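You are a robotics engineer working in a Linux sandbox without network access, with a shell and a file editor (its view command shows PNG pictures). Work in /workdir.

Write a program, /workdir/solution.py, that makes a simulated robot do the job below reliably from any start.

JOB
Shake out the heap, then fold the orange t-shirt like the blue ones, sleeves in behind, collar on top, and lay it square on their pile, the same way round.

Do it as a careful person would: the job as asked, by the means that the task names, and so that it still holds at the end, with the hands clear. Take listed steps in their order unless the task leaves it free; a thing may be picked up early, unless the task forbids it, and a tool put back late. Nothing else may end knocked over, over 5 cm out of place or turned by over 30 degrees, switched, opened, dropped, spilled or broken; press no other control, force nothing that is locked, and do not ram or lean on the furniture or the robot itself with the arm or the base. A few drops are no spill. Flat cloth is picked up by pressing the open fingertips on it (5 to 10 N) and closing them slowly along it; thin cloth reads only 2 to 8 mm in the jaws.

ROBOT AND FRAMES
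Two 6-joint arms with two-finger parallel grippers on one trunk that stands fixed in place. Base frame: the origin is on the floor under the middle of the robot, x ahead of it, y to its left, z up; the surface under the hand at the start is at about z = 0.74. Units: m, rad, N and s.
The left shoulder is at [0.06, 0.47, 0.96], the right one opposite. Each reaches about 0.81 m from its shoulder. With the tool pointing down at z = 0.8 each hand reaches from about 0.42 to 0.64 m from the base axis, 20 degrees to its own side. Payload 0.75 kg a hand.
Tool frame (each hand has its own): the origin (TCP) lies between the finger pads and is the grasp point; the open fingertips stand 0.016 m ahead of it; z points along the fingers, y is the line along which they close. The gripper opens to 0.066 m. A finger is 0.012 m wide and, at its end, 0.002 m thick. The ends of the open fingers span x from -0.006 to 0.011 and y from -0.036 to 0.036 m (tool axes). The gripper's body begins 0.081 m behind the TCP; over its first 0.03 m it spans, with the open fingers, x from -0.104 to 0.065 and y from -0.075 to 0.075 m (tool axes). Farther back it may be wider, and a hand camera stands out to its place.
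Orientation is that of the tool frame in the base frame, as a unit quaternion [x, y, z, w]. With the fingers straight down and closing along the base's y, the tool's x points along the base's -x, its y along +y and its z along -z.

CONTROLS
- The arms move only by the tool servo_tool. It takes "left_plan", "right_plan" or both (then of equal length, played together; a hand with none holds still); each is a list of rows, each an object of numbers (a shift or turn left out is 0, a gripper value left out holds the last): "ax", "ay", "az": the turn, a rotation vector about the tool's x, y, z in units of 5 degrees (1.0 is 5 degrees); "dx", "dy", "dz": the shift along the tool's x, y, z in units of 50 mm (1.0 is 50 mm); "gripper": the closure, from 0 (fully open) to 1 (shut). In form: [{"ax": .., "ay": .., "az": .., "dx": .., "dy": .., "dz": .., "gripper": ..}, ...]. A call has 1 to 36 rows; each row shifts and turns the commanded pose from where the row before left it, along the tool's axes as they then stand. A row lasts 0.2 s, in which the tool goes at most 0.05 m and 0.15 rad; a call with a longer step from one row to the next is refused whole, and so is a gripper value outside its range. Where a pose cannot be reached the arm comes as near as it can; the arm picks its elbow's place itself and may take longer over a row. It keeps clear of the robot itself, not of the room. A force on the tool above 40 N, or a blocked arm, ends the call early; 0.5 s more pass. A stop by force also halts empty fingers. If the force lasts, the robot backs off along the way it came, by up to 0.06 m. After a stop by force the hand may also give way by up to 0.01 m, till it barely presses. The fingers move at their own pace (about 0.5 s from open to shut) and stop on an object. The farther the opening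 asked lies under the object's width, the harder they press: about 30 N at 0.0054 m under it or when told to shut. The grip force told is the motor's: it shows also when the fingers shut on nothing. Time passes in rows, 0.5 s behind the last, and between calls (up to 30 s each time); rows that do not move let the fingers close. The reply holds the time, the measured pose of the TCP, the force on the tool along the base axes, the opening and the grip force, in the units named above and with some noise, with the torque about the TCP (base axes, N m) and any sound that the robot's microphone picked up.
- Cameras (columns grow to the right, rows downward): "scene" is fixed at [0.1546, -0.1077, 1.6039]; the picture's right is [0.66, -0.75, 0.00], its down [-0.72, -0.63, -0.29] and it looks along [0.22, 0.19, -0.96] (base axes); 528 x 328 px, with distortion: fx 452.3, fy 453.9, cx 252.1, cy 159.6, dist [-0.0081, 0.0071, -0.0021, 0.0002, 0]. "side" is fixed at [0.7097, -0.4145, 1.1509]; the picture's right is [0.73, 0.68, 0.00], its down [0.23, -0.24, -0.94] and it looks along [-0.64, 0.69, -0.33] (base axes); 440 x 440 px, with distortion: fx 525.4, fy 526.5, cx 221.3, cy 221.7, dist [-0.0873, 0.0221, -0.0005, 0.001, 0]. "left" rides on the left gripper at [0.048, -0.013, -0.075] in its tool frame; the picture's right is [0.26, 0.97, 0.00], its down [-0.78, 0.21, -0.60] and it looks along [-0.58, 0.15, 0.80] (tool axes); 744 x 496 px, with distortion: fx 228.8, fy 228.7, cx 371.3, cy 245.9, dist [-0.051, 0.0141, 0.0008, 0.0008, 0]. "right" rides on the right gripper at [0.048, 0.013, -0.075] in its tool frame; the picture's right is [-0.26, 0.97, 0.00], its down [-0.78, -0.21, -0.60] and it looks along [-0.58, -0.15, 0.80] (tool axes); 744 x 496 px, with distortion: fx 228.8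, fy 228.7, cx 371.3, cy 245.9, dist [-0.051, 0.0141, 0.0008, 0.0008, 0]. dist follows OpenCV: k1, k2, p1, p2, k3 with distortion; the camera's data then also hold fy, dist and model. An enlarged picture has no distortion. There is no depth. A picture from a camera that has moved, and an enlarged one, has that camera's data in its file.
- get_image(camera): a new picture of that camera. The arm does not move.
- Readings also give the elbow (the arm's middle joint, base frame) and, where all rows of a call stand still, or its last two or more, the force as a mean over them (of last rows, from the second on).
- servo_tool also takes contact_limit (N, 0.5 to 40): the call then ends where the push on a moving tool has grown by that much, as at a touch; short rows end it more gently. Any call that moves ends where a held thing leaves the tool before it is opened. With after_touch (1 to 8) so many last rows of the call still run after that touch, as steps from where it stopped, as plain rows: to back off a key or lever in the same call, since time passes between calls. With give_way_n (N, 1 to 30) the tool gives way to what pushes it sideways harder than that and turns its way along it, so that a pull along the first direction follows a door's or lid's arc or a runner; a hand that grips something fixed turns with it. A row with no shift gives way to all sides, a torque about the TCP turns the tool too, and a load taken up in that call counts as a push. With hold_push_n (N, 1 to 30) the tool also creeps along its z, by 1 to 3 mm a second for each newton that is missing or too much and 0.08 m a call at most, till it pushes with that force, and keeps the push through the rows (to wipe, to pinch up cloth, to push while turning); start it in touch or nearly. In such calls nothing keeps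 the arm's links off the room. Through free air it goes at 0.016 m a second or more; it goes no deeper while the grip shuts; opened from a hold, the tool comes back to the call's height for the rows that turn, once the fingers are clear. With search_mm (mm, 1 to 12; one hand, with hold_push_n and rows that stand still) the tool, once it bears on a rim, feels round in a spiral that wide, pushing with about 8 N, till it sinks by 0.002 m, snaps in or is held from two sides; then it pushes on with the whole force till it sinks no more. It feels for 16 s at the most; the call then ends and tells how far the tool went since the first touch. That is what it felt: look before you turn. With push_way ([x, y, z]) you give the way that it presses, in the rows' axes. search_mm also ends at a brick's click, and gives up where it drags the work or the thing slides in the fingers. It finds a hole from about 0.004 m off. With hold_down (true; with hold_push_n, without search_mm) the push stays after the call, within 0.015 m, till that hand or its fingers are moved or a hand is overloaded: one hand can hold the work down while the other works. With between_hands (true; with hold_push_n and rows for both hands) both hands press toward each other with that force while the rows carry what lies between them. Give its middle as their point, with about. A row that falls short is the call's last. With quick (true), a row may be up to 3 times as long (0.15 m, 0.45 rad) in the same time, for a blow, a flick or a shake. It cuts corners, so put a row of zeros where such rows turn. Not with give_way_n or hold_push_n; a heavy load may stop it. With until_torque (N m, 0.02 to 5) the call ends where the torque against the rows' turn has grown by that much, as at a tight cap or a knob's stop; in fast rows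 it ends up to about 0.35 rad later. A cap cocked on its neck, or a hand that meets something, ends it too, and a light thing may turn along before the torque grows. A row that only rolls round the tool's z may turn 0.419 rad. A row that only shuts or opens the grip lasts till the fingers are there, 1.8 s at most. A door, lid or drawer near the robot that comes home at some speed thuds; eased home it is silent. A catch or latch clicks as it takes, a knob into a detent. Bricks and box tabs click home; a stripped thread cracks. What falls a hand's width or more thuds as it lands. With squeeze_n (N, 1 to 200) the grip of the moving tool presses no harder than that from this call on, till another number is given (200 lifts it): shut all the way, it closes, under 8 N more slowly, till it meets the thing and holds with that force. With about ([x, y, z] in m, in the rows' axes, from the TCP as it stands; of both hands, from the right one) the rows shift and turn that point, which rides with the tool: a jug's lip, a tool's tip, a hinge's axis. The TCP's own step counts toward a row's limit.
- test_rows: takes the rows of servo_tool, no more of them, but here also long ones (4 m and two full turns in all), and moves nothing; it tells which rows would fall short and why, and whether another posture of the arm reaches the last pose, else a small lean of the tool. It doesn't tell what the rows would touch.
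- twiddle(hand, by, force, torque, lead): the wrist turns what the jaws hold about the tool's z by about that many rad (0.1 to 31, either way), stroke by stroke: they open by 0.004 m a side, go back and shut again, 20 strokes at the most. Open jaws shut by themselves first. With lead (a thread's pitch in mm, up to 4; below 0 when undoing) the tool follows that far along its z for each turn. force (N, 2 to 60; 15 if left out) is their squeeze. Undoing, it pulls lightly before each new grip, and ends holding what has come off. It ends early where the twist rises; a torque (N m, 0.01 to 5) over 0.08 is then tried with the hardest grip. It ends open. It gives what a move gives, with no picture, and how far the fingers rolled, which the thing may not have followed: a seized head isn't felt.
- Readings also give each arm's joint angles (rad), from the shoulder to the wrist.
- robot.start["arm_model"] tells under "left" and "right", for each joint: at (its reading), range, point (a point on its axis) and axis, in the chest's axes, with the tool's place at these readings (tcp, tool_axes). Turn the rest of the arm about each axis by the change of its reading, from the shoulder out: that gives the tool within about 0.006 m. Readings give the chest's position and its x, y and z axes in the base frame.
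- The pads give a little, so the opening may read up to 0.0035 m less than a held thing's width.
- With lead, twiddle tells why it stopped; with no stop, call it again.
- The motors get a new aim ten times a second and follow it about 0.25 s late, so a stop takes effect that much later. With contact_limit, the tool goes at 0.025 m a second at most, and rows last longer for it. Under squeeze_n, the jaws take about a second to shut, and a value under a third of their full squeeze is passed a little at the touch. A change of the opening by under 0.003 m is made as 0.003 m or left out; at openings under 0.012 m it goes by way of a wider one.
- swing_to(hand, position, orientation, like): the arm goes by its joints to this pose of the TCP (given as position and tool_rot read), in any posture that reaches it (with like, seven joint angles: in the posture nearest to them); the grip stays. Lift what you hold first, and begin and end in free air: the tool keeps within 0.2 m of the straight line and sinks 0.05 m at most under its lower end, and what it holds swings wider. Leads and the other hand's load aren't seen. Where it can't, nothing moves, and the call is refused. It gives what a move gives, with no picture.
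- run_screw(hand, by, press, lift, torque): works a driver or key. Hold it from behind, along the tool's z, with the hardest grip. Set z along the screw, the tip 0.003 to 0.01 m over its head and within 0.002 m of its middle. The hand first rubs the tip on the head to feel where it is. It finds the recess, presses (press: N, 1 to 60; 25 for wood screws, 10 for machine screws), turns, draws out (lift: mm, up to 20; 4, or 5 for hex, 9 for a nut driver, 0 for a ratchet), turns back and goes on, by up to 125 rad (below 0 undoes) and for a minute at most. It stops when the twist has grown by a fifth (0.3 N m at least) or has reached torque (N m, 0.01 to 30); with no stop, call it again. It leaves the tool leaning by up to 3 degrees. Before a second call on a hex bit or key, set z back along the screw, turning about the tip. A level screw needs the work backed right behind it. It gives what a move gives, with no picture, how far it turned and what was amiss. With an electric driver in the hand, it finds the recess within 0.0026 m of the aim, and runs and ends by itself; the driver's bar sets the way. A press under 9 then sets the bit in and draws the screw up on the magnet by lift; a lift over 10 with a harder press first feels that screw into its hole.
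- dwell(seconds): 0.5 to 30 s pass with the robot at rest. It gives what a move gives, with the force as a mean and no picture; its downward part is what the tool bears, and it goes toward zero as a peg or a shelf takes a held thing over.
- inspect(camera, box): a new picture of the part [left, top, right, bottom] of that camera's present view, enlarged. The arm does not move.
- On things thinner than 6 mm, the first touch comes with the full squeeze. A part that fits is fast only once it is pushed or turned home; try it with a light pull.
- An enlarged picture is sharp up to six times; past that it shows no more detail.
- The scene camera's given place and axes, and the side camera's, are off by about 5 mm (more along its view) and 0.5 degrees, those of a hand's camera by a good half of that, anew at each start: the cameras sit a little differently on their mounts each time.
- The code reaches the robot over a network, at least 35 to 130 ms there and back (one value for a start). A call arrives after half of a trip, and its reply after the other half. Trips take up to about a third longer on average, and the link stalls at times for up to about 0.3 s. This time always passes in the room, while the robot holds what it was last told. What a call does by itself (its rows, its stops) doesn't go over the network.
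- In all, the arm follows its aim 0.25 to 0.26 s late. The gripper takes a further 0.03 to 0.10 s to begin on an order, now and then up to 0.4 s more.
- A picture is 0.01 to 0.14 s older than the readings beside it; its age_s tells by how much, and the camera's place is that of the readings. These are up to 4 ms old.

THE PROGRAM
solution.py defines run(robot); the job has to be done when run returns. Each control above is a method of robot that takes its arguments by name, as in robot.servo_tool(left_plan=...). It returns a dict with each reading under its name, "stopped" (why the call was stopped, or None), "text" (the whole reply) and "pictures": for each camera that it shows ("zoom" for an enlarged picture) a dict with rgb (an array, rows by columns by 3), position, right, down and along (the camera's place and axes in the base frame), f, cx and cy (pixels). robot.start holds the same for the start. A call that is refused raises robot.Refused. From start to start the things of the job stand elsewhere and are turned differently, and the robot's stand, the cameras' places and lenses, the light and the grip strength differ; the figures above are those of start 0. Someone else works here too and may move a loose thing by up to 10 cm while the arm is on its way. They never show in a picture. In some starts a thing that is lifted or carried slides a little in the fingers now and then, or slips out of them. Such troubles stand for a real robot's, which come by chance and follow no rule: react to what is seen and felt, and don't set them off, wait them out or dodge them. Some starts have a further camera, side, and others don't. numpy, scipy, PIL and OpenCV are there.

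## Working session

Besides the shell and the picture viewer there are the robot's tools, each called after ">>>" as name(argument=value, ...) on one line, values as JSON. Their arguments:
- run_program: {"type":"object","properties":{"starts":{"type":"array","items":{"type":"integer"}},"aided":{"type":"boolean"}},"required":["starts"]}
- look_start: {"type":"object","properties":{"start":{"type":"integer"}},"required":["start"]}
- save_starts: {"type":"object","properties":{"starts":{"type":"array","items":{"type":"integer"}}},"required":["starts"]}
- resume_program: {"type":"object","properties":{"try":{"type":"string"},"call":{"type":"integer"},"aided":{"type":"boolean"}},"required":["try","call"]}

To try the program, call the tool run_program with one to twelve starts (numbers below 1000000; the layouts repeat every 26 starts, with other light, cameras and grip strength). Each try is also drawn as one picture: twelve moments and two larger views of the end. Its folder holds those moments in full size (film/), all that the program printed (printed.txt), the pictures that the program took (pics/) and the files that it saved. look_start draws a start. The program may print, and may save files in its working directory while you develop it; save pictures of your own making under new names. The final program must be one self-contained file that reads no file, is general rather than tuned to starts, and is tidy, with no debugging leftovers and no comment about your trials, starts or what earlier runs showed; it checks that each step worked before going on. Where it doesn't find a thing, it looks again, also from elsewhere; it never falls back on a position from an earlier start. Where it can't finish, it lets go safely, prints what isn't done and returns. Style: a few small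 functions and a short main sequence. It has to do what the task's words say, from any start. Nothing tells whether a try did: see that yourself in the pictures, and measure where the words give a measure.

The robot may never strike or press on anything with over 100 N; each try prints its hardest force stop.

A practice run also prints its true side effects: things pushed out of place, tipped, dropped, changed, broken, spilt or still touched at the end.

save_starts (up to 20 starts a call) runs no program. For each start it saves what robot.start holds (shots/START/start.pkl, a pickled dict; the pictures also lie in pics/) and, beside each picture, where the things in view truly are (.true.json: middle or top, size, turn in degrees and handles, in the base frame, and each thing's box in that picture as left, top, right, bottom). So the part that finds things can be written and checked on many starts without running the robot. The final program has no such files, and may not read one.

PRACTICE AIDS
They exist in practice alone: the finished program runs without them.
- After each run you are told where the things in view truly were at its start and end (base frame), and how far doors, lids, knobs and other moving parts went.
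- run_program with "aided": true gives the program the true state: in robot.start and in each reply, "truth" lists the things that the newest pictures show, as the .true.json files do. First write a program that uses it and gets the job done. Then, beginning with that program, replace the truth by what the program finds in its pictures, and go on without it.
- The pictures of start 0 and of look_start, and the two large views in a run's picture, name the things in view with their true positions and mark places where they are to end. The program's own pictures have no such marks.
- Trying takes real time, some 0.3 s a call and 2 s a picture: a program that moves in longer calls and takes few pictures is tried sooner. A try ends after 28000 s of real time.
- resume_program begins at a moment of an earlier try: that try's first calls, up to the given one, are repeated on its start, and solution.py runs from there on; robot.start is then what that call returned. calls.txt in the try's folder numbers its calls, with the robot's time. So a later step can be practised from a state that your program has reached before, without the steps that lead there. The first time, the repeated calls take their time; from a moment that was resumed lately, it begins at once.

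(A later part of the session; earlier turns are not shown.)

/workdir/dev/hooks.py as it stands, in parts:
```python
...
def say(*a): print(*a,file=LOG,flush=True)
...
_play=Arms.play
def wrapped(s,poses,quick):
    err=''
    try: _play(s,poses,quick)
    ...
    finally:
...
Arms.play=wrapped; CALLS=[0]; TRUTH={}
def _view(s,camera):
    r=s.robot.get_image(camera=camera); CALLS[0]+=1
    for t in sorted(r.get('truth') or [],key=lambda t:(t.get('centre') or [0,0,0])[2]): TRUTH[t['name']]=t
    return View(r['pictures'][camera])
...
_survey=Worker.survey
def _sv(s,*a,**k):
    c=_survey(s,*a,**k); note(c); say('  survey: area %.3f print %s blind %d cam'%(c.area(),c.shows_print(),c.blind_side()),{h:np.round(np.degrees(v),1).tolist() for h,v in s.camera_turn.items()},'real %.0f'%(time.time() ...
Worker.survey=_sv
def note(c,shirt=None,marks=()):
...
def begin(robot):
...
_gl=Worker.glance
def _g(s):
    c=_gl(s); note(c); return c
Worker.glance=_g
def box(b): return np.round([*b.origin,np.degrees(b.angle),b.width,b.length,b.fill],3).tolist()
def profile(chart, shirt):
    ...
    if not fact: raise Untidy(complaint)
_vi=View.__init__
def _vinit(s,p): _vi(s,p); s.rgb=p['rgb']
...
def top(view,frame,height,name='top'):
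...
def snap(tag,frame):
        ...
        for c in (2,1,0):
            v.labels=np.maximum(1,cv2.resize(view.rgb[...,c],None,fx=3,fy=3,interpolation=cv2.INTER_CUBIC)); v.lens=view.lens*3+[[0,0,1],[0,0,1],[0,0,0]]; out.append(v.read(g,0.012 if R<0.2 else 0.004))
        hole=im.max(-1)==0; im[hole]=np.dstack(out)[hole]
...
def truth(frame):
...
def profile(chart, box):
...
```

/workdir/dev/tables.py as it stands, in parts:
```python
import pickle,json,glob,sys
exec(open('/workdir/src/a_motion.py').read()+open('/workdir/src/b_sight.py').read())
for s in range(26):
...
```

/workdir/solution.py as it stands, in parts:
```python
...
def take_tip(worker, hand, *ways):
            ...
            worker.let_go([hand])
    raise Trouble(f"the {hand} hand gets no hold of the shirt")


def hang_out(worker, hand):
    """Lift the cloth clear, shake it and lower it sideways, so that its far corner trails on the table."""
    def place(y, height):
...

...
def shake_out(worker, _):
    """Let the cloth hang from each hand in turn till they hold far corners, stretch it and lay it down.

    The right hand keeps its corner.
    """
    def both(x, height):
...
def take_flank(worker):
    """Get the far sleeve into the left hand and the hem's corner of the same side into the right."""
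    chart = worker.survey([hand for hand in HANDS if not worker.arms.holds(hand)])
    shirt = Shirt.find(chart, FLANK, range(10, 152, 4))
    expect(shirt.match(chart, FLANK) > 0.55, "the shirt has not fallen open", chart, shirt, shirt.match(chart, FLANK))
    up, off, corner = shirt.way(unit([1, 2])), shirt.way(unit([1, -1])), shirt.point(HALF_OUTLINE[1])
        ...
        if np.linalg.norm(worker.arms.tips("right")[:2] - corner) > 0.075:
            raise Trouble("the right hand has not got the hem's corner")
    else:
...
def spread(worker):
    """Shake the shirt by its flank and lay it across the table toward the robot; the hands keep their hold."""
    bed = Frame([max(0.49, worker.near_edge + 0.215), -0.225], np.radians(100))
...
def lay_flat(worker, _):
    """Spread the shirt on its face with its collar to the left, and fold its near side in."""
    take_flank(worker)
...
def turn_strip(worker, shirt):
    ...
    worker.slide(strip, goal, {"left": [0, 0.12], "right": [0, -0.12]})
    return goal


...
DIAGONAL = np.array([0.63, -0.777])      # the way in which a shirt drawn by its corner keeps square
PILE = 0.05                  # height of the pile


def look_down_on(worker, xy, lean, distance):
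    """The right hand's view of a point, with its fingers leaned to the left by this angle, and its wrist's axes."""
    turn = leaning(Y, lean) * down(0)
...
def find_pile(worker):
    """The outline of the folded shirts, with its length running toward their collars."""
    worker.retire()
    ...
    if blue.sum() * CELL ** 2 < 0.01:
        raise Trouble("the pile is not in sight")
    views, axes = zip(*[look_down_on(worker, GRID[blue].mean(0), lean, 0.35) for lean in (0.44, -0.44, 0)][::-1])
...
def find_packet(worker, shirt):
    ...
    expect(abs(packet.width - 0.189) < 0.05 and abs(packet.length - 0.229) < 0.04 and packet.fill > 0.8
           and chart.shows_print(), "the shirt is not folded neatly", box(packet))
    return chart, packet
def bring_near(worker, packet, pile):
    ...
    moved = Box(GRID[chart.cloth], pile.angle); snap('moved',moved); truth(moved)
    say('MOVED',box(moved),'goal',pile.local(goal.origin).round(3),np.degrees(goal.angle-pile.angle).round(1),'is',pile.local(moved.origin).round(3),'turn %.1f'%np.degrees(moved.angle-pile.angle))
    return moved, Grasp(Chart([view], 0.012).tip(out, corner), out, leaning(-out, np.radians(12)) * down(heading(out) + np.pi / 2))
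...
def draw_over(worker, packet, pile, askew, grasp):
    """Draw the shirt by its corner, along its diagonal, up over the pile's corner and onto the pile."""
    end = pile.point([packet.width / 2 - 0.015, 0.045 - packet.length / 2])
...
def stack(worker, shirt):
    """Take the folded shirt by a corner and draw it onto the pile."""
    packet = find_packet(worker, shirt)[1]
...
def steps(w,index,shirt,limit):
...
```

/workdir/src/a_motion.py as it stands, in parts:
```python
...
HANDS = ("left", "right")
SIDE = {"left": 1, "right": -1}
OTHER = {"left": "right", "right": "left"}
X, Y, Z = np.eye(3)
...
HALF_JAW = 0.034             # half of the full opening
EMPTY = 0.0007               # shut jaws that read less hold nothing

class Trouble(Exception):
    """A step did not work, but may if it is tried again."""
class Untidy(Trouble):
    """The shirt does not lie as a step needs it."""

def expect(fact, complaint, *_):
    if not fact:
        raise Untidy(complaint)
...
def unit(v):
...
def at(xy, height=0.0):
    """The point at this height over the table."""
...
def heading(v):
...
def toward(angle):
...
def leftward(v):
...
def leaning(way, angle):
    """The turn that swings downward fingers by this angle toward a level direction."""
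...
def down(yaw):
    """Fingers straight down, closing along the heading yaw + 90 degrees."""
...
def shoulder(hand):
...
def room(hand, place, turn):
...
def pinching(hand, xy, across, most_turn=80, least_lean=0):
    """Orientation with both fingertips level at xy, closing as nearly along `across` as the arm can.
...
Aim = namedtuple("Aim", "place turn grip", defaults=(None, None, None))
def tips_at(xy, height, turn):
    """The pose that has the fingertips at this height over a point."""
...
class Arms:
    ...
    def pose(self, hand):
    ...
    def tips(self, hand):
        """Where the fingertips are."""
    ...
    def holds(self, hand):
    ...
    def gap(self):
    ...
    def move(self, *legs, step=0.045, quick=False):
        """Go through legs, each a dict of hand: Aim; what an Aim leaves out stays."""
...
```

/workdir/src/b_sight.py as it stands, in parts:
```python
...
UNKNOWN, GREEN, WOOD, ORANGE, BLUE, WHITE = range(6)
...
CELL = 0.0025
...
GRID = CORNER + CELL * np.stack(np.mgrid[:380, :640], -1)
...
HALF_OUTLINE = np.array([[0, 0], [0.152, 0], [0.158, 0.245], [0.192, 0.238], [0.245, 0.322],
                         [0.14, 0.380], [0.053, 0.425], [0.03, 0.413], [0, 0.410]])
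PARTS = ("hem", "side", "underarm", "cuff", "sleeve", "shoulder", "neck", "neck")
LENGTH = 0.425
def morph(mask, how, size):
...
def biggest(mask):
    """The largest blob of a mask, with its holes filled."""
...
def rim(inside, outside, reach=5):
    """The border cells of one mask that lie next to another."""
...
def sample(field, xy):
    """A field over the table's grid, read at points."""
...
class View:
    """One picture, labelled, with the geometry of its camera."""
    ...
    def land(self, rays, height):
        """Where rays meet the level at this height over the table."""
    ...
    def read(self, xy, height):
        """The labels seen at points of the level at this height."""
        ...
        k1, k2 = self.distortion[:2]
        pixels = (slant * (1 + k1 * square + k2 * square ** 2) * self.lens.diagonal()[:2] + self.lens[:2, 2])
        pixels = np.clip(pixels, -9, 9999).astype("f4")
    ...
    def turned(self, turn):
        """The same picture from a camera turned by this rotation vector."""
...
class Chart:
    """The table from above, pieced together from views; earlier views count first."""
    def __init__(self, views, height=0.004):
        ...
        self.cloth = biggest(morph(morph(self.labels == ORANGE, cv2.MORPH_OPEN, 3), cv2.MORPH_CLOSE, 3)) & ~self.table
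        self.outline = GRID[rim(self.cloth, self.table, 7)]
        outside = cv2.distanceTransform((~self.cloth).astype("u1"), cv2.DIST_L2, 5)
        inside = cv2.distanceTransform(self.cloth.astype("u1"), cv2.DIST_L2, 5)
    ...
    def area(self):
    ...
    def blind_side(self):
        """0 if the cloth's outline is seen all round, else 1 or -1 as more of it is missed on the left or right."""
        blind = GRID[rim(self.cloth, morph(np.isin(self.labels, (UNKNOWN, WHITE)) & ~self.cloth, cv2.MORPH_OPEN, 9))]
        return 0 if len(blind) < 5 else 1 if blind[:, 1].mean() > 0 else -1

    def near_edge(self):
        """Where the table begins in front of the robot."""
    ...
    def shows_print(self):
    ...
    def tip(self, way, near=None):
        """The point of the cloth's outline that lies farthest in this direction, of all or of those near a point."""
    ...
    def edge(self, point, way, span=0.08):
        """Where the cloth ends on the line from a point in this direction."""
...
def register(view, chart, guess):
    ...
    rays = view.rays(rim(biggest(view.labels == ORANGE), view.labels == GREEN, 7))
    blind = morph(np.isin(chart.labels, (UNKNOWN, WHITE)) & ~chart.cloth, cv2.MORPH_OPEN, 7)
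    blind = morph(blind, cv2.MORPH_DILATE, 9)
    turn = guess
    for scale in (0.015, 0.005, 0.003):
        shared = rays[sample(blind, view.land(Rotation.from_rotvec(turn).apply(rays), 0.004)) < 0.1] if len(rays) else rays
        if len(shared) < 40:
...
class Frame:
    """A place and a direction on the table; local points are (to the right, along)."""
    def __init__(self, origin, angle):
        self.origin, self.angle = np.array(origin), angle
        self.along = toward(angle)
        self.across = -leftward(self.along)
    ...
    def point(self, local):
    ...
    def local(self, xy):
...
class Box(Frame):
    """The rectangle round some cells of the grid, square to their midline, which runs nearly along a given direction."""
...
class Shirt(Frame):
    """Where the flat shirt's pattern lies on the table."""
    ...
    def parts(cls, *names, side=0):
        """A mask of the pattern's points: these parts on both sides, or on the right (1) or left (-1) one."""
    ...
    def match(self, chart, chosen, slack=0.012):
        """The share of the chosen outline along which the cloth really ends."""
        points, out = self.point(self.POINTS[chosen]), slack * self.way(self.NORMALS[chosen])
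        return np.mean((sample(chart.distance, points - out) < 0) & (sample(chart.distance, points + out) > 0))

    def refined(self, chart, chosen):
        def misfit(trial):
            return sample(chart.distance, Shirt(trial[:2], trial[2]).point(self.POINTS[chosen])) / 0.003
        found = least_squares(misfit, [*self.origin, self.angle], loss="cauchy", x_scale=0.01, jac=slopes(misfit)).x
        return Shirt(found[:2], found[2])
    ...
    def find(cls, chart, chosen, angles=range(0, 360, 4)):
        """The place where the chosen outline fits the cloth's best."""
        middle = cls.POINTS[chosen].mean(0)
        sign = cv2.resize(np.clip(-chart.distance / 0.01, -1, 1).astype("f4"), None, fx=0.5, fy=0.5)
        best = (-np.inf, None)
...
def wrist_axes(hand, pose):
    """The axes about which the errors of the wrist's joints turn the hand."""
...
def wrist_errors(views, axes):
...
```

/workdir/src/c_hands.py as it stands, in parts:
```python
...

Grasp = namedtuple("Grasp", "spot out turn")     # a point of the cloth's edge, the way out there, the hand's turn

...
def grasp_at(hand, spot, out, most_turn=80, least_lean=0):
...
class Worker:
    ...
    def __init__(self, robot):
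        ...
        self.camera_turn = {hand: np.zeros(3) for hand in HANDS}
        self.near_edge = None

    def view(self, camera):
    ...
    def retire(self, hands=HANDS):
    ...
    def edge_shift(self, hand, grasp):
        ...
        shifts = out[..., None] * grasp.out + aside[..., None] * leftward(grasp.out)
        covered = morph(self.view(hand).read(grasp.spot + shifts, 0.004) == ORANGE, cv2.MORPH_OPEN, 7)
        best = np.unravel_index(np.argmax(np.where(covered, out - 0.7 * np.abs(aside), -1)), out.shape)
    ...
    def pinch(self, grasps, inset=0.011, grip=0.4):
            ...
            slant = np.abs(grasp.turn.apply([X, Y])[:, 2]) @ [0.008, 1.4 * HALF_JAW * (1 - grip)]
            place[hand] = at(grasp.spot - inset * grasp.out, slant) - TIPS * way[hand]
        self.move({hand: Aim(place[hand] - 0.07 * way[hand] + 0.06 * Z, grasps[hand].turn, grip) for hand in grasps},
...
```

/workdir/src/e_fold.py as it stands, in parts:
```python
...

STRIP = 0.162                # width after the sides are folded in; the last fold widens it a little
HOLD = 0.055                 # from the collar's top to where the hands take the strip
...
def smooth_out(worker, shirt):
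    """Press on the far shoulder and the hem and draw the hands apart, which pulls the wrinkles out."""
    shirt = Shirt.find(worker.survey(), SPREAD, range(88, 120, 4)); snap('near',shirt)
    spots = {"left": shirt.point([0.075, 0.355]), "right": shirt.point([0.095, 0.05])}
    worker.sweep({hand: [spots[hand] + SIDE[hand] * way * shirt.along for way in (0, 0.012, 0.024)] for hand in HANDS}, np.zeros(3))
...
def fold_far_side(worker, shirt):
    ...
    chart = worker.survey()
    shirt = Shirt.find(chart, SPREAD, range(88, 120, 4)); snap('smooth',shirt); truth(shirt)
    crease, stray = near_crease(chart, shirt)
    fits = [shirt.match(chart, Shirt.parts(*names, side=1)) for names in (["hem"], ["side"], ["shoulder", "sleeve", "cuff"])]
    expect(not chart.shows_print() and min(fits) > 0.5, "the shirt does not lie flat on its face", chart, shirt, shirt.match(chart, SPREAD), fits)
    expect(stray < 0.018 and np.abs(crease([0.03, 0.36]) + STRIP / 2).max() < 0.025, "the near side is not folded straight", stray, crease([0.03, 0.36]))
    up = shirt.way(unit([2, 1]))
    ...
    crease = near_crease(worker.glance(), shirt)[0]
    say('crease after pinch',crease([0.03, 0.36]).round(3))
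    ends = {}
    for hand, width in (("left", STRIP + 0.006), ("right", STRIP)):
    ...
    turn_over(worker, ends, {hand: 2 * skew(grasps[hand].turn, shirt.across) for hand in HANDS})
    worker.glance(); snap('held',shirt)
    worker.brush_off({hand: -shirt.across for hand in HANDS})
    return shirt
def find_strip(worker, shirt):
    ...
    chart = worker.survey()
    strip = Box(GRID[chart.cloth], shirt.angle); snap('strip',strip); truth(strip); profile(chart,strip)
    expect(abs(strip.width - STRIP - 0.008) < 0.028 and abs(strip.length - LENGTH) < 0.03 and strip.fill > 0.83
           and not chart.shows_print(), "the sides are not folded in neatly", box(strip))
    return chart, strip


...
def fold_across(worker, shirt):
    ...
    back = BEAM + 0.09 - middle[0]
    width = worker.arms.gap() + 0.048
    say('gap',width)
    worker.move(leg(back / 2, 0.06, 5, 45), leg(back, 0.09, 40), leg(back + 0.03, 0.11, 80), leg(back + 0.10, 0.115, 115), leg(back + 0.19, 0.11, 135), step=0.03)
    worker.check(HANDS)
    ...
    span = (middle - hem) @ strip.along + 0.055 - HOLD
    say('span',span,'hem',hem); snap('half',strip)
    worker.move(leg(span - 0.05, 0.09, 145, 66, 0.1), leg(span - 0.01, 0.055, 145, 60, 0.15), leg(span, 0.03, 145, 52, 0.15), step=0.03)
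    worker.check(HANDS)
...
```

View /workdir/t.png

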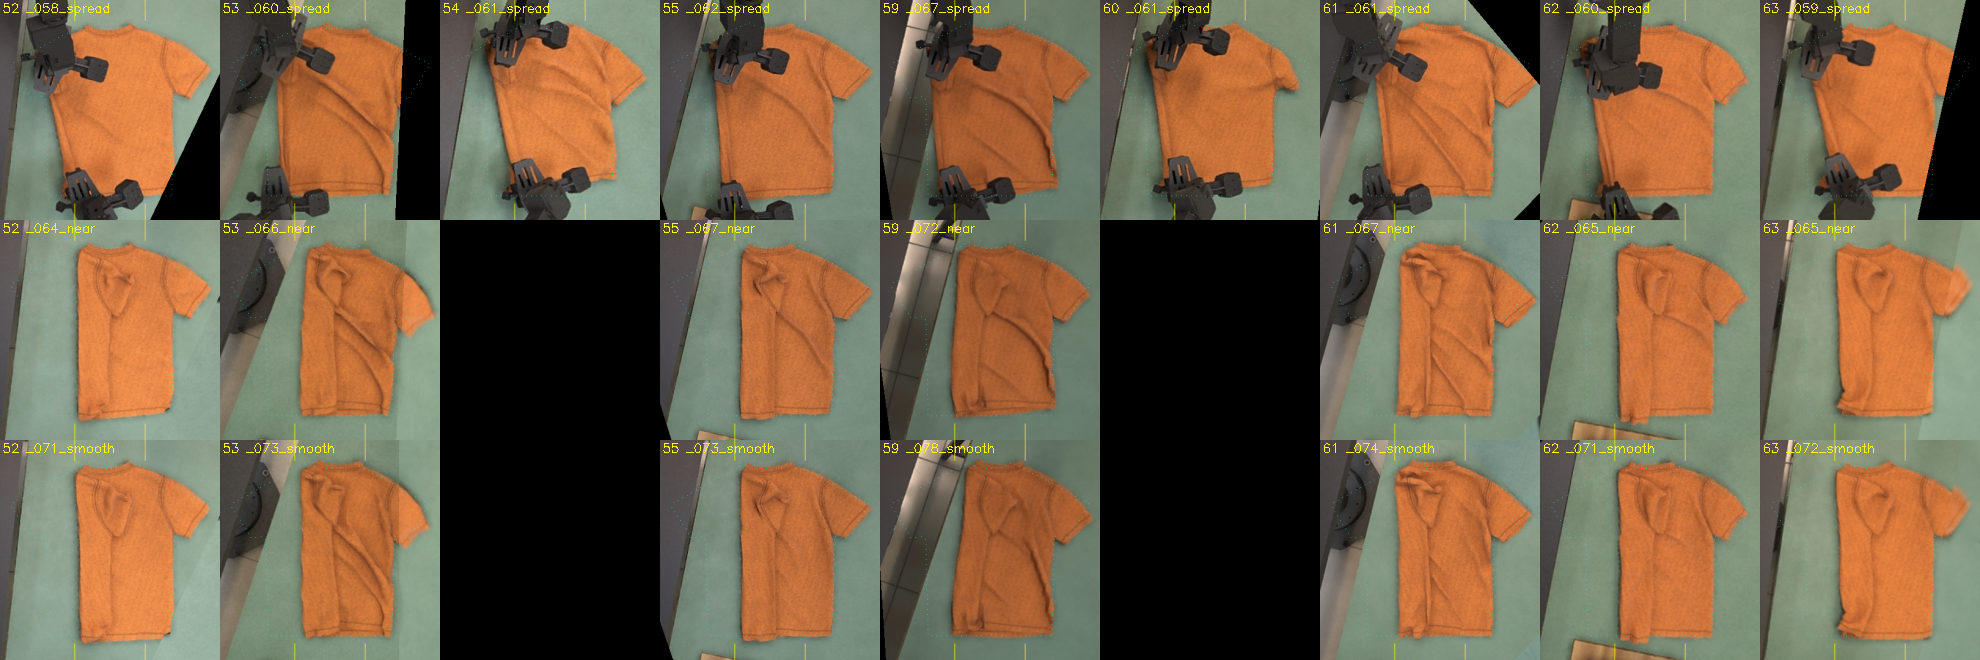

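```bash
cd /workdir && mkdir -p old/v063 && cp src/*.py old/v063/ && python3 - <<'E'
def sub(p,*pairs):
    s=open(p).read()
    for a,b in pairs:
        assert a in s,(p,a)
        s=s.replace(a,b)
    open(p,'w').write(s)
sub('src/a_motion.py',('''def expect(fact, complaint, *_):
''','''def expect(fact, complaint):
'''),('''EMPTY = 0.0007 ''','''PILE = 0.05                  # height of the pile
EMPTY = 0.0007 '''))
sub('src/b_sight.py',
('''        self.outline = GRID[rim(self.cloth, self.table, 7)]
''','''        self.hidden = morph(np.isin(self.labels, (UNKNOWN, WHITE)) & ~self.cloth, cv2.MORPH_OPEN, 9)
        self.outline = GRID[rim(self.cloth, self.table, 7)]
'''),
('''        blind = GRID[rim(self.cloth, morph(np.isin(self.labels, (UNKNOWN, WHITE)) & ~self.cloth, cv2.MORPH_OPEN, 9))]
''','''        blind = GRID[rim(self.cloth, self.hidden)]
'''),
('''    def near_edge(self):''','''    def sees(self, xy):
        """Which of these points lie clear of what is hidden."""
        return sample(morph(self.hidden, cv2.MORPH_DILATE, 9), xy) < 0.1

    def near_edge(self):'''),
('''    blind = morph(np.isin(chart.labels, (UNKNOWN, WHITE)) & ~chart.cloth, cv2.MORPH_OPEN, 7)
    blind = morph(blind, cv2.MORPH_DILATE, 9)
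''',''),
('''rays[sample(blind, view.land(Rotation.from_rotvec(turn).apply(rays), 0.004)) < 0.1] if len(rays) else rays''',
 '''rays[chart.sees(view.land(Rotation.from_rotvec(turn).apply(rays), 0.004))] if len(rays) else rays'''),
('''        """The share of the chosen outline along which the cloth really ends."""
''','''        """The share of the chosen outline, as far as it is in sight, along which the cloth really ends."""
'''),
('''        return np.mean((sample(chart.distance, points - out) < 0) & (sample(chart.distance, points + out) > 0))

    def refined(self, chart, chosen):
        def misfit(trial):
            return sample(chart.distance, Shirt(trial[:2], trial[2]).point(self.POINTS[chosen])) / 0.003
''','''        seen = chart.sees(points)
        ends = (sample(chart.distance, points - out) < 0) & (sample(chart.distance, points + out) > 0)
        return (ends & seen).sum() / max(seen.sum(), 0.6 * len(seen))

    def refined(self, chart, chosen):
        seen = chart.sees(self.point(self.POINTS[chosen]))

        def misfit(trial):
            return seen * sample(chart.distance, Shirt(trial[:2], trial[2]).point(self.POINTS[chosen])) / 0.003
'''),
('''np.clip(-chart.distance / 0.01, -1, 1).astype("f4")''','''(np.clip(-chart.distance / 0.01, -1, 1) * ~chart.hidden).astype("f4")'''),
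('''        self.origin, self.angle = np.array(origin), angle
''','''        self.origin, self.angle = np.array(origin, float), angle
'''))
sub('src/c_hands.py',
('''Grasp = namedtuple("Grasp", "spot out turn")     # a point of the cloth's edge, the way out there, the hand's turn''',
 '''# A point of the cloth's edge, the way out of the cloth there, the hand's turn and the height that the cloth lies at.
Grasp = namedtuple("Grasp", "spot out turn level", defaults=(0.0,))'''),
('''        self.near_edge = None
''','''        self.wrist_errors = np.zeros(3)
        self.near_edge = None
        self.pile = None
        self.round = 0
'''),
('read(grasp.spot + shifts, 0.004)','read(grasp.spot + shifts, grasp.level + 0.004)'),
('at(grasp.spot - inset * grasp.out, slant)','at(grasp.spot - inset * grasp.out, grasp.level + slant)'))
E
cat > src/d_open.py <<'E'


# ---------------------------------------------------------------- opening the shirt

FLANK = Shirt.parts("neck", "shoulder") | Shirt.parts("sleeve", "cuff", "side", side=1)
SPREAD = Shirt.parts("neck", "hem") | Shirt.parts("shoulder", "sleeve", "cuff", "side", side=1)


def handy_tip(chart, hand, ways):
    """The grasp of the cloth's farthest tip in the first of these directions that the hand reaches well, or None."""
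    for way in ways:
        turn, awkwardness = pinching(hand, chart.tip(way), way)
        if awkwardness < 0.8:
            return Grasp(chart.tip(way), way, turn)
    return None


def take_tip(worker, hand, *ways):
    """Pinch the cloth's farthest tip in one of these directions, or else the one on the hand's own side."""
    own = np.array([0.0, SIDE[hand]])
    for _ in range(3):
        worker.retire([hand])
        chart = worker.glance() if worker.arms.holds(OTHER[hand]) else worker.survey()
        grasp = handy_tip(chart, hand, ways) or grasp_at(hand, chart.tip(own), own)
        try:
            return worker.pinch({hand: grasp}, inset=0.014)
        except Trouble:
            worker.let_go([hand])
    raise Trouble(f"the {hand} hand gets no hold of the shirt")


def bring_over(worker):
    """Lift what the right hand holds and lay it down in the middle of the table, with the held part to the left."""
    worker.rise(["right"], 0.1)
    start = worker.arms.aim["right"].place
    worker.move({"right": Aim(at(start, 0.36))},
                *[{"right": Aim(at([worker.near_edge + 0.13, y], height), down(0.8))} for y, height in ((-0.12, 0.5), (0.07, 0.05))])
    worker.let_go(["right"])
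    worker.retire()


def hang_out(worker, hand):
    """Lift the cloth clear, shake it and lower it sideways, so that its far corner trails on the table."""
    def place(y, height):
        return at([worker.near_edge + 0.13, y * SIDE[hand]], height)
    outward = place(0, 0) - shoulder(hand)
    worker.rise([hand], 0.1)
    worker.move({hand: Aim(place(0.03, 0.62), leaning(outward, 1.2) * down(heading(outward)))})
    worker.shake([hand])
    worker.move({hand: Aim(place(-0.08, 0.57))}, {hand: Aim(place(0.15, 0.32))},
                {hand: Aim(place(0.28, 0.24), leaning(outward, 0.8) * down(heading(outward) / 2))}, step=0.035)
    worker.check([hand])


def ways_to_sleeve(worker, chart):
    """Directions in which a sleeve sticks out; where none can be made out, another direction each round."""
    flanks = [(side, Shirt.parts("neck", "shoulder") | Shirt.parts("sleeve", "cuff", "side", side=side)) for side in (1, -1)]
    found = [(Shirt.find(chart, chosen), side, chosen) for side, chosen in flanks]
    shirt, side, chosen = max(found, key=lambda fit: fit[0].match(chart, fit[2]))
    say('top',side,round(np.degrees(shirt.angle)),shirt.match(chart, chosen),chart.area()) #dev
    if chart.area() > 0.06 and shirt.match(chart, chosen) > 0.6:
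        return [unit(shirt.way([across, 1])) for across in (2 * side, -2 * side, 0)]
    return [toward(np.pi / 2 - 2.4 * worker.round + more) for more in (0, 0.5, -0.5)]


def take_top(worker):
    """Get a sleeve, or at least a corner, into the left hand; the right one fetches it if need be."""
    chart = worker.survey()
    ways = ways_to_sleeve(worker, chart)
    if not handy_tip(chart, "left", ways) and handy_tip(chart, "right", [*ways, -X[:2]]):
        take_tip(worker, "right", *ways, -X[:2])
        bring_over(worker)
        ways = []
    take_tip(worker, "left", *ways)


def shake_out(worker, _):
    """Let the cloth hang from each hand in turn till they hold far corners, stretch it and lay it down.

    The right hand keeps its corner.
    """
    def both(x, height):
        middle = worker.near_edge - 0.15
        return {hand: Aim(at([x, middle + SIDE[hand] * width / 2], height), down(-0.6 * SIDE[hand])) for hand in HANDS}
    take_top(worker)
    hang_out(worker, "left")
    take_tip(worker, "right")
    worker.let_go(["left"])
    worker.retire(["left"])
    hang_out(worker, "right")
    take_tip(worker, "left")
    worker.rise(["left"], 0.1)
    width = min(0.40, worker.arms.gap())
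    worker.move(both(0.50, 0.44))
    width = worker.stretch(0.58) - 0.01
    say('diagonal',round(width,3)) #dev
    worker.move(both(0.64, 0.38), both(0.57, 0.26), both(worker.near_edge + 0.06, 0.04))
    worker.let_go(["left"], 0.3)


def take_flank(worker):
    """Get the far sleeve into the left hand and the hem's corner of the same side into the right."""
    holding = worker.arms.holds("right")
    chart = worker.survey(["left"] if holding else HANDS)
    shirt = Shirt.find(chart, FLANK, range(10, 152, 4))
    say('flank',round(shirt.match(chart, FLANK),2),round(np.degrees(shirt.angle)),shirt.local(worker.arms.tips("right")[:2]).round(3)); snap('flank',shirt) #dev
    expect(shirt.match(chart, FLANK) > (0.42 if holding else 0.55), "the shirt has not fallen open")
    up, off, corner = shirt.way(unit([1, 2])), shirt.way(unit([1, -1])), shirt.point(HALF_OUTLINE[1])
    grasps = {"left": grasp_at("left", chart.edge(shirt.point([0.20, 0.347]), up, 0.04), up, 50)}
    if not holding:
        grasps["right"] = grasp_at("right", chart.tip(off, corner), off)
    elif np.linalg.norm(worker.arms.tips("right")[:2] - corner) > 0.075:
        raise Trouble("the right hand has not got the hem's corner")
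    worker.pinch(grasps)
    worker.rise(HANDS, 0.08)


def spread(worker):
    """Shake the shirt by its flank and lay it across the table toward the robot; the hands keep their hold."""
    bed = Frame([max(0.49, worker.near_edge + 0.215), -0.225], np.radians(100))

    def both(across, height, hanging=1.0):
        lead = {"left": 0.048, "right": 0.0}
        return {hand: Aim(at(bed.point([across - lead[hand] * (1 - hanging), 0.175 + SIDE[hand] * width / 2]),
                             height + lead[hand] * hanging), down(bed.angle - np.pi / 2 - 0.3 * SIDE[hand])) for hand in HANDS}
    width = 0.28
    worker.move(both(0.0, 0.45))
    width = worker.stretch(0.42) - 0.02
    worker.move(both(0.0, 0.45))
    worker.shake(HANDS, 0.05)
    far = min(0.26, 0.745 - bed.origin[0])
    worker.move(both(far, 0.41), both(far - 0.01, 0.36), both(far - 0.12, 0.22), both(0.0, 0.10, 0.5), both(-0.08, 0.045, 0),
                both(-0.14, 0.025, 0), step=0.04)
    worker.check(HANDS)


def lay_flat(worker, _):
    """Spread the shirt on its face with its collar to the left, and fold its near side in."""
    take_flank(worker)
    spread(worker)
    chart = worker.glance()
    shirt = Shirt.find(chart, SPREAD, range(96, 110, 4))
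    say('spread',shirt.origin.round(3),round(np.degrees(shirt.angle)),round(shirt.match(chart,SPREAD,0.025),2),chart.shows_print(),[shirt.local(worker.arms.tips(h)[:2]).round(3) for h in HANDS]); snap('spread',shirt) #dev
    if chart.shows_print() or shirt.match(chart, SPREAD, 0.025) < 0.55:
        raise Trouble("the shirt does not lie flat on its face")
    fold_near_side(worker, shirt)
    return shirt
E
python3 - <<'E'
def sub(p,*pairs):
    s=open(p).read()
    for a,b in pairs:
        assert a in s,(p,a)
        s=s.replace(a,b)
    open(p,'w').write(s)
sub('/workdir/src/e_fold.py',
('STRIP = 0.162 ','STRIP = 0.158 '),
("; snap('near',shirt)\n","\n    snap('near',shirt) #dev\n"),
("; snap('smooth',shirt); truth(shirt)\n","\n    snap('smooth',shirt) #dev\n"),
('''    expect(not chart.shows_print() and min(fits) > 0.5, "the shirt does not lie flat on its face", chart, shirt, shirt.match(chart, SPREAD), fits)
''','''    say('fits',np.round(fits,2),round(stray,3),crease([0.03, 0.36]).round(3)) #dev
    expect(not chart.shows_print() and min(fits) > 0.45, "the shirt does not lie flat on its face")
'''),
(', stray, crease([0.03, 0.36]))',')'),
("    say('crease after pinch',crease([0.03, 0.36]).round(3))\n",""),
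("    worker.glance(); snap('held',shirt)\n",""),
("; snap('strip',strip); truth(strip); profile(chart,strip)\n","\n    snap('strip',strip); say('strip',box(strip)) #dev\n"),
('abs(strip.width - STRIP - 0.008) < 0.028 and abs(strip.length - LENGTH) < 0.03','abs(strip.width - STRIP - 0.016) < 0.028 and abs(strip.length - LENGTH - 0.01) < 0.03'),
(', box(strip))\n    return chart',')\n    return chart'),
('worker.arms.gap() + 0.048','worker.arms.gap() + 0.04'),
("    say('gap',width)\n","    say('gap',round(width,3)) #dev\n"),
("    say('span',span,'hem',hem); snap('half',strip)\n","    snap('half',strip) #dev\n"))
E
cat > src/f_stack.py <<'E'


# ---------------------------------------------------------------- stacking

DIAGONAL = np.array([0.63, -0.777])      # the way in which a shirt drawn by its corner keeps square
SIGHT = np.array([-0.025, -0.035, 0.342])    # a point that the right hand's camera sees past the fingers (tool axes)
LIFT = (0.11, 0.13, 0.125, 0.09)


def look_down_on(worker, xy, lean=0.0):
    """The right hand's view of a point, with its fingers leaned to the left by this angle, and its wrist's axes."""
    for more in np.radians(range(0, 50, 3)):
        turn = leaning(at(xy) - shoulder("right"), more) * leaning(Y, lean) * down(0)
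        place = at(xy, 0.02) - turn.apply(SIGHT - 0.075 * Z + [0.015, 0, 0.04])
        if room("right", place, turn) > 0.01:
            break
    worker.move({"right": Aim(place, turn, 0.0)}, step=0.09, quick=True)
    worker.move({"right": Aim()})
    return worker.view("right"), wrist_axes("right", worker.arms.pose("right"))


def true_look(worker, xy):
    """The right hand's view of a point, corrected for the wrist's errors."""
    view, axes = look_down_on(worker, xy)
    return view.turned(worker.wrist_errors @ axes)


def find_pile(worker):
    """The outline of the folded shirts, with its length running toward their collars."""
    scene = worker.view("scene")
    for xy in ((0.47, -0.48), (0.62, -0.25), (0.45, -0.7)):
        blue = biggest(Chart([look_down_on(worker, xy)[0], scene], 0.03).labels == BLUE)
        if blue.sum() * CELL ** 2 > 0.02:
            break
    else:
        raise Trouble("the pile is not in sight")
    views, axes = zip(*[look_down_on(worker, GRID[blue].mean(0), lean) for lean in (0.44, -0.44, 0)][::-1])
    worker.wrist_errors, board = wrist_errors(views, axes)
    view = views[0].turned(worker.wrist_errors @ axes[0])
    pile = Box(GRID[biggest(view.read(GRID, 0.03) == BLUE)], 0)
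    top(view,pile,0.04); say('PILE',box(pile),'board',board.origin.round(3),np.degrees(board.angle).round(1),np.degrees(worker.wrist_errors).round(1)) #dev
    return pile


def find_packet(worker, xy, angle):
    """The outline of the folded shirt near this point, which has to be of the pile's size."""
    chart = Chart([true_look(worker, xy)], 0.018)
    packet = Box(GRID[chart.cloth], angle)
    snap('packet',packet); truth(packet); say('packet',box(packet)) #dev
    expect(abs(packet.width - worker.pile.width) < 0.04 and abs(packet.length - worker.pile.length) < 0.035
           and packet.fill > 0.78 and chart.shows_print(), "the shirt is not folded neatly")
    return packet


def bring_near(worker, packet):
    """Slide the folded shirt to beyond the pile's far left corner, as far ahead as the arm reaches."""
    pile, spot = worker.pile, np.array([0.0, -0.02])
    places = [pile.point([-0.125 - packet.width / 2, ahead]) for ahead in np.arange(0.30, 0.0, -0.01)]
    place = next((xy for xy in places if np.linalg.norm(xy + pile.way(spot) - shoulder("right")[:2]) < 0.715), places[-1])
    goal = Frame(place, pile.angle - 0.8 * max(0, heading(pile.origin - place) - heading(pile.way(DIAGONAL))))
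    worker.slide(packet, goal, {"right": spot})
    say('goal',pile.local(goal.origin).round(3),np.degrees(goal.angle-pile.angle).round(1)) #dev
    return find_packet(worker, goal.origin, goal.angle)


def take_corner(worker, packet):
    """Pinch all layers of the folded shirt's near right corner."""
    out = packet.way(unit([1, -1]))
    corner = packet.point([packet.width / 2 - 0.01, 0.005 - packet.length / 2])
    worker.pinch({"right": Grasp(corner, out, leaning(-out, 0.2) * down(heading(out) + np.pi / 2))}, inset=0.018, grip=0.25)


def draw_over(worker, packet):
    """Draw the shirt by its corner, along its diagonal, up over the pile's corner and onto the pile."""
    pile, way = worker.pile, worker.pile.way(DIAGONAL)
    end = pile.point([packet.width / 2 - 0.015, 0.045 - packet.length / 2])
    first, aside = (end - worker.arms.tips("right")[:2]) @ np.array([way, leftward(way)]).T
    yaw = heading(packet.way([1, -1])) - np.clip(1.7 * (packet.angle - pile.angle + 0.8 * aside / first), -0.35, 0.35)
    turn = leaning(-toward(yaw), 0.35) * down(yaw + np.pi / 2)

    def leg(before, height):
        swerve = aside * max(0, before - 0.15) / (first - 0.15)
        return {"right": tips_at(end - before * way - swerve * leftward(way), height, turn)}
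    say('first %.3f aside %.3f askew %.1f yaw %.1f'%(first,aside,np.degrees(packet.angle-pile.angle),np.degrees(yaw-heading(packet.way([1,-1])))),LIFT) #dev
    worker.rise(["right"], 0.04)
    worker.move(*map(leg, (first - 0.04, 0.25, 0.15, 0.04), LIFT), step=0.025)
    end -= worker.lag("right")[:2]
    worker.move(leg(0, 0.066), step=0.02)
    worker.check(["right"])
    worker.move({"right": Aim(grip=0.5)})
    worker.move(leg(-0.02, 0.08), leg(-0.03, 0.15), step=0.025)


def check_pile(worker):
    """Make sure that the shirt lies square on the pile, with its edges on the pile's."""
    pile = worker.pile
    view = true_look(worker, pile.origin)
    chart = Chart([view], PILE + 0.015)
    packet = Box(GRID[chart.cloth], pile.angle)
    ends = np.percentile(pile.local(GRID[chart.cloth]), [0.5, 99.5], axis=0)
    off = ends - np.outer([-0.5, 0.5], [pile.width - 0.006, pile.length - 0.006])
    say('END',box(packet),'off',pile.local(packet.origin).round(3),'turn %.1f'%np.degrees(packet.angle-pile.angle),'edges',off.round(3).tolist()); top(view,pile,PILE+0.015,'end'); truth(pile) #dev
    expect(np.abs(off).max() < 0.025 and abs(packet.angle - pile.angle) < 0.15 and packet.fill > 0.78 and chart.shows_print(),
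           "the shirt does not lie square on the pile")


def stack(worker, shirt):
    """Take the folded shirt by a corner and draw it onto the pile."""
    middle = Box(GRID[worker.survey().cloth], shirt.angle).origin
    worker.pile = find_pile(worker)
    packet = bring_near(worker, find_packet(worker, middle, shirt.angle))
    take_corner(worker, packet)
    try:
        draw_over(worker, packet)
        check_pile(worker)
    except Trouble as trouble:
        raise Untidy(trouble) from None
    return packet


def clear_pile(worker, _):
    """Lift the shirt off the pile again if it lies on it."""
    if worker.pile is None:
        return
    worker.retire()
    chart = Chart([true_look(worker, worker.pile.origin)], PILE + 0.01)
    over = (np.abs(worker.pile.local(GRID)) < [worker.pile.width / 2 - 0.03, worker.pile.length / 2 - 0.03]).all(-1)
    depth = np.where(over, -chart.distance, -1)
    if depth.max() > 0.015:
        middle, out = GRID[np.unravel_index(depth.argmax(), depth.shape)], -worker.pile.along
        spot = chart.edge(middle, out, 0.2)
        worker.pinch({"right": grasp_at("right", middle, out)._replace(spot=spot, level=PILE + 0.003)}, np.linalg.norm(spot - middle))
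        bring_over(worker)
E
cat > src/z_main.py <<'E'


# ---------------------------------------------------------------- the job

STEPS = ((clear_pile, "taking the shirt off the pile again"), (shake_out, "shaking the shirt out"),
         (lay_flat, "spreading it and folding its first side in"), (smooth_out, "smoothing it"),
         (fold_far_side, "folding its second side in"), (turn_strip, "turning it"),
         (fold_across, "folding it in half"), (stack, "laying it square on the pile"))
ROUNDS, TRIES = 6, 3


def let_go_safely(worker):
    for _ in range(TRIES):
        try:
            return worker.release()
        except Trouble as trouble:
            print(f"Letting go: {trouble}.")


def persist(worker, step, shirt):
    """Do a step, and do it again after a miss or a slip."""
    for left in reversed(range(TRIES)):
        say('STEP',step.__name__,CALLS[0],'t=%.0f'%worker.arms.readings['time']) #dev
        try:
            return step(worker, shirt)
        except Trouble as trouble:
            say('TROUBLE',trouble) #dev
            let_go_safely(worker)
            if isinstance(trouble, Untidy) or not left:
                raise


def work_through(worker, steps=STEPS, shirt=None):
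    """Go through the steps once; gives the names of those that are not done."""
    for index, (step, name) in enumerate(steps):
        try:
            shirt = persist(worker, step, shirt)
        except Trouble as trouble:
            print(f"While {name}: {trouble}.")
            return [name for _, name in steps[index:]]
    return []


def run(robot):
    worker = Worker(robot)
    worker.near_edge = worker.survey().near_edge()
    for worker.round in range(ROUNDS):
        undone = work_through(worker)
        if not undone:
            break
    let_go_safely(worker)
    print("Not done: " + "; ".join(undone) + "." if undone else "The shirt lies folded on the pile.")
E
python3 - <<'E'
import re
p='/workdir/dev/hooks.py'; s=open(p).read()
a=s.index("def expect("); b=s.index("_vi=View.__init__")
s=s[:a]+'''def expect(fact,complaint):
    if not fact: say('  NO:',complaint); raise Untidy(complaint)
'''+s[b:]
s=s.replace("def wrapped(s,poses,quick):\n","GUARD=[1900]\ndef guard():\n    if time.time()-T0>GUARD[0] or CALLS[0]>1200: say('GUARD'); raise SystemExit\ndef wrapped(s,poses,quick):\n    guard()\n")
s=s.replace("def _view(s,camera):\n","def _view(s,camera):\n    guard()\n")
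s=s.replace("v.read(g,0.012 if R<0.2 else 0.004)","v.read(g,0.018 if R<0.2 else 0.004)")
s=s.replace("c=_survey(s,*a,**k); note(c); ","c=_survey(s,*a,**k); ").replace("c=_gl(s); note(c); return c","return _gl(s)")
open(p,'w').write(s)
p='/workdir/src/f_stack.py'; s=open(p).read()
s=s.replace("SIGHT = np.array([-0.025, -0.035, 0.342])    # a point that the right hand's camera sees past the fingers (tool axes)","SIGHT = np.array([-0.012, -0.035, 0.29])     # a point that the right hand's camera sees past the fingers (tool axes)")
s=s.replace("turn.apply(SIGHT - 0.075 * Z + [0.015, 0, 0.04])","turn.apply(SIGHT)")
open(p,'w').write(s)
E
cat > mk <<'E'
#!/bin/bash
cd /workdir; cat src/[a-z]_*.py dev/draw.py dev/hooks.py "$@" > solution.py; python3 -m py_compile solution.py; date
E
cat > mkfinal <<'E'
#!/bin/bash
cd /workdir; cat src/[a-z]_*.py | grep -v '#dev$' > solution.py; python3 -m py_compile solution.py; python3 -m pyflakes solution.py 2>/dev/null; grep -nE "\b(say|snap|note|top|box|truth|peek|watch)\(" solution.py; wc -l solution.py; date
E
chmod +x mkfinal; ./mkfinal
cat > dev/r6.py <<'E'
def run(robot):
    GUARD[0]=420
    w=begin(robot); w.near_edge=0.245
    work_through(w,STEPS[-1:],Frame([0.4,0],0))
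E
sed -i 's/\$(ls \$D\/pics\/\*zoom\*.png) //; s/| cut -c1-190;/| head -40 | cut -c1-190;/; s/\$(ls \$D\/top\*.png)/$(ls $D\/top*.png $D\/end*.png)/; s/MOVED/^packet|^goal|GUARD/' ez; sed -i 's/| cut -c1-${2:-150}/| head -150 | cut -c1-${2:-150}/' brief; ./mk dev/r6.py; python3 - <<'E'
import importlib.util,os,numpy as np
os.chdir('/tmp'); sp=importlib.util.spec_from_file_location('s','/workdir/solution.py'); s=importlib.util.module_from_spec(sp); sp.loader.exec_module(s)
for xy in [(0.47,-0.48),(0.56,-0.06),(0.75,-0.27),(0.72,-0.15),(0.42,-0.6)]:
    for more in np.radians(range(0,50,3)):
        turn=s.leaning(s.at(xy)-s.shoulder("right"),more)*s.down(0); place=s.at(xy,0.02)-turn.apply(s.SIGHT)
        if s.room("right",place,turn)>0.01: break
    print(xy,np.degrees(more),place.round(3))
print(0.35*s.unit([-0.17,-0.14,1])+[0.033,0.013,0])
E
```

```text
1165 solution.py
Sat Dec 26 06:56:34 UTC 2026
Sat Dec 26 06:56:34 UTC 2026
(0.47, -0.48) 0.0 [ 0.458 -0.445  1.05 ]
(0.56, -0.06) 18.0 [ 0.478 -0.082  1.04 ]
(0.75, -0.27) 24.000000000000004 [ 0.625 -0.268  1.024]
(0.72, -0.15) 27.0 [ 0.589 -0.173  1.02 ]
(0.42, -0.6) 0.0 [ 0.408 -0.565  1.05 ]
[-0.02510757 -0.0348533   0.34180926]
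```

```bash
cd /workdir && sed -i 's/SIGHT = np.array(\[-0.012, -0.035, 0.29\])  /SIGHT = np.array([-0.025, -0.035, 0.342]) /' src/f_stack.py && grep -n "^SIGHT" src/f_stack.py && sed -i 's/    GUARD\[0\]=420/    GUARD[0]=time.time()-T0+420/' dev/r6.py && ./mk dev/r6.py
```

```text
6:SIGHT = np.array([-0.025, -0.035, 0.342])    # a point that the right hand's camera sees past the fingers (tool axes)
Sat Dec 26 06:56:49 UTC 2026
```

>>> resume_program(try="062_start61", call=108, aided=true)

```text
start 61: the program ran to its end; ended at 196 s after 40 calls; force stops 0; side effects: none; picture: runs/064_start61/film.png
truly, at the start (base frame, m): orange t-shirt middle [0.379, 0.093, 0.774], its own corners (two of the hem, then the upper outer ends) [[0.31, 0.099, 0.742], [0.366, 0.093, 0.741], [0.397, -0.004, 0.741], [0.328, 0.18, 0.745]], the middle of its top edge [0.47, 0.078, 0.742], 21% lying open; folded blue t-shirt middle [0.463, -0.457, 0.779], turned -89.0 degrees
truly, at the end (base frame, m): orange t-shirt middle [0.469, -0.488, 0.802], its own corners (two of the hem, then the upper outer ends) [[0.568, -0.435, 0.799], [0.549, -0.521, 0.797], [0.448, -0.548, 0.797], [0.436, -0.459, 0.8]], the middle of its top edge [0.588, -0.495, 0.793], 29% lying open; folded blue t-shirt middle [0.463, -0.457, 0.779], turned -89.0 degrees; folded blue t-shirt middle [0.473, -0.453, 0.758], turned -91.0 degrees; pile board middle [0.468, -0.452, 0.744], turned -90.0 degrees
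While laying it square on the pile: the shirt does not lie square on the pile.
```

```bash
cd /workdir && ./ez; cat runs/064*/printed.txt | head
```

```text
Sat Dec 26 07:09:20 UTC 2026
PILE [0.463, -0.463, 0.831, 0.189, 0.225, 0.921] board [ 0.469 -0.458] 89.8 [-2.4 -0.6 -1. ]
packet [0.564, -0.054, -6.26, 0.221, 0.23, 0.831]
goal [-0.235  0.29 ] -0.0
packet [0.745, -0.228, 0.516, 0.218, 0.232, 0.832]
  edge shift right -15 -1 spot [ 0.635 -0.328] lean 11 off 11
first 0.369 aside 0.023 askew -0.3 yaw -4.4 (0.11, 0.13, 0.125, 0.09)
END [0.479, -0.49, -3.086, 0.211, 0.226, 0.884] off [0.028 0.015] turn -3.9 edges [[0.019, 0.013], [0.039, 0.012]]
TROUBLE the shirt does not lie square on the pile
While laying it square on the pile: the shirt does not lie square on the pile.
```

View /workdir/t.png

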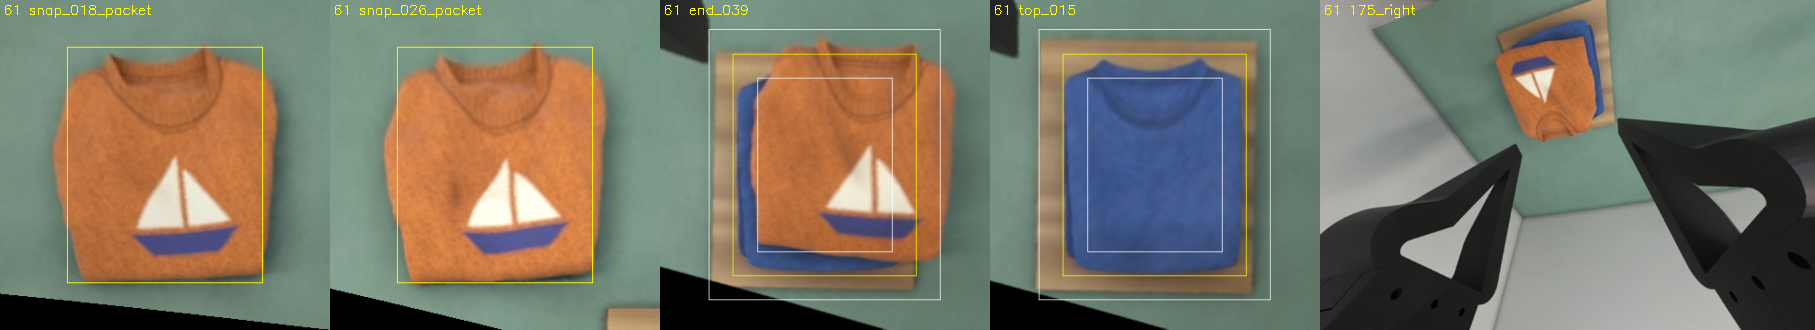

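```bash
cd /workdir && python3 - <<'E'
def sub(p,*pairs):
    s=open(p).read()
    for a,b in pairs:
        assert a in s,(p,a)
        s=s.replace(a,b)
    open(p,'w').write(s)
sub('src/f_stack.py',
('''def find_pile(worker):
    """The outline of the folded shirts, with its length running toward their collars."""
''','''def near_corner(view, pile):
    """Where a view shows the pile's right side and near end to meet."""
    across, along = pile.local(GRID[biggest(morph(view.read(GRID, 0.035) == BLUE, cv2.MORPH_OPEN, 3))]).T
    side = across[np.abs(along + pile.length / 2 - 0.045) < 0.012]
    end = along[np.abs(across - pile.width / 2 + 0.05) < 0.02]
    if not len(side) or not len(end):
        raise Trouble("the pile is not where it was seen")
    return pile.point([side.max(), end.min()])


def find_pile(worker):
    """The outline of the folded shirts, its length running toward their collars, and how far off it the fingertips find them."""
'''),
('''round(1)) #dev
    return pile
''','''round(1)) #dev
    corner, turn = near_corner(view, pile), down(pile.angle)
    worker.move({"right": tips_at(corner + pile.way([0.013, 0.035]), PILE + 0.05, turn)}, step=0.09, quick=True)
    worker.move({"right": Aim()})
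    drift = near_corner(worker.view("right"), pile) - corner
    say('drift',drift.round(3)) #dev
    worker.rise(["right"], 0.1)
    if np.linalg.norm(drift) > 0.035:
        raise Trouble("the pile is not where it was seen")
    return pile, drift
'''),
('''    """The outline of the folded shirt near this point, which has to be of the pile's size."""''',
 '''    """The outline of the folded shirt near this point, which has to be of the pile's size, and its near right corner."""'''),
('''"the shirt is not folded neatly")
    return packet
''','''"the shirt is not folded neatly")
    return packet, chart.tip(packet.way([1, -1]))
'''),
('''def take_corner(worker, packet):
    """Pinch all layers of the folded shirt's near right corner."""
    out = packet.way(unit([1, -1]))
    corner = packet.point([packet.width / 2 - 0.01, 0.005 - packet.length / 2])
    worker.pinch({"right": Grasp(corner, out, leaning(-out, 0.2) * down(heading(out) + np.pi / 2))}, inset=0.018, grip=0.25)
''','''def take_corner(worker, packet, corner):
    """Pinch all layers of the folded shirt's corner; gives the held point in the shirt's frame."""
    out = packet.way(unit([1, -1]))
    worker.pinch({"right": Grasp(corner, out, leaning(-out, 0.2) * down(heading(out) + np.pi / 2))}, inset=0.018, grip=0.25)
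    say('held',packet.local(corner - 0.018 * out).round(3),packet.local(worker.arms.tips("right")[:2]).round(3)) #dev
    return packet.local(corner - 0.018 * out)
'''),
('''def draw_over(worker, packet):
    """Draw the shirt by its corner, along its diagonal, up over the pile's corner and onto the pile."""''',
'''def draw_over(worker, packet, end):
    """Draw the held corner to this point, so that the shirt goes along its diagonal up over the pile's corner."""'''),
('''    end = pile.point([packet.width / 2 - 0.015, 0.045 - packet.length / 2])
''',''),
('''    end -= worker.lag("right")[:2]
''','''    end = end - worker.lag("right")[:2]
'''),
('''    worker.pile = find_pile(worker)
    packet = bring_near(worker, find_packet(worker, middle, shirt.angle))
    take_corner(worker, packet)
    try:
        draw_over(worker, packet)
''','''    worker.pile, drift = find_pile(worker)
    goal = bring_near(worker, find_packet(worker, middle, shirt.angle)[0])
    packet, corner = find_packet(worker, goal.origin, goal.angle)
    held = take_corner(worker, packet, corner)
    try:
        draw_over(worker, packet, worker.pile.point(held + [0.0, 0.003]) + drift)
'''),
('''    return find_packet(worker, goal.origin, goal.angle)
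''','''    return goal
'''))
E
cat > dev/f1.py <<'E'
ROUNDS=3
GUARD[0]=1650
E
./mk dev/f1.py; python3 -m pyflakes solution.py | head
```

```text
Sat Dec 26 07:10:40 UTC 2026
python3.13: No module named pyflakes
```

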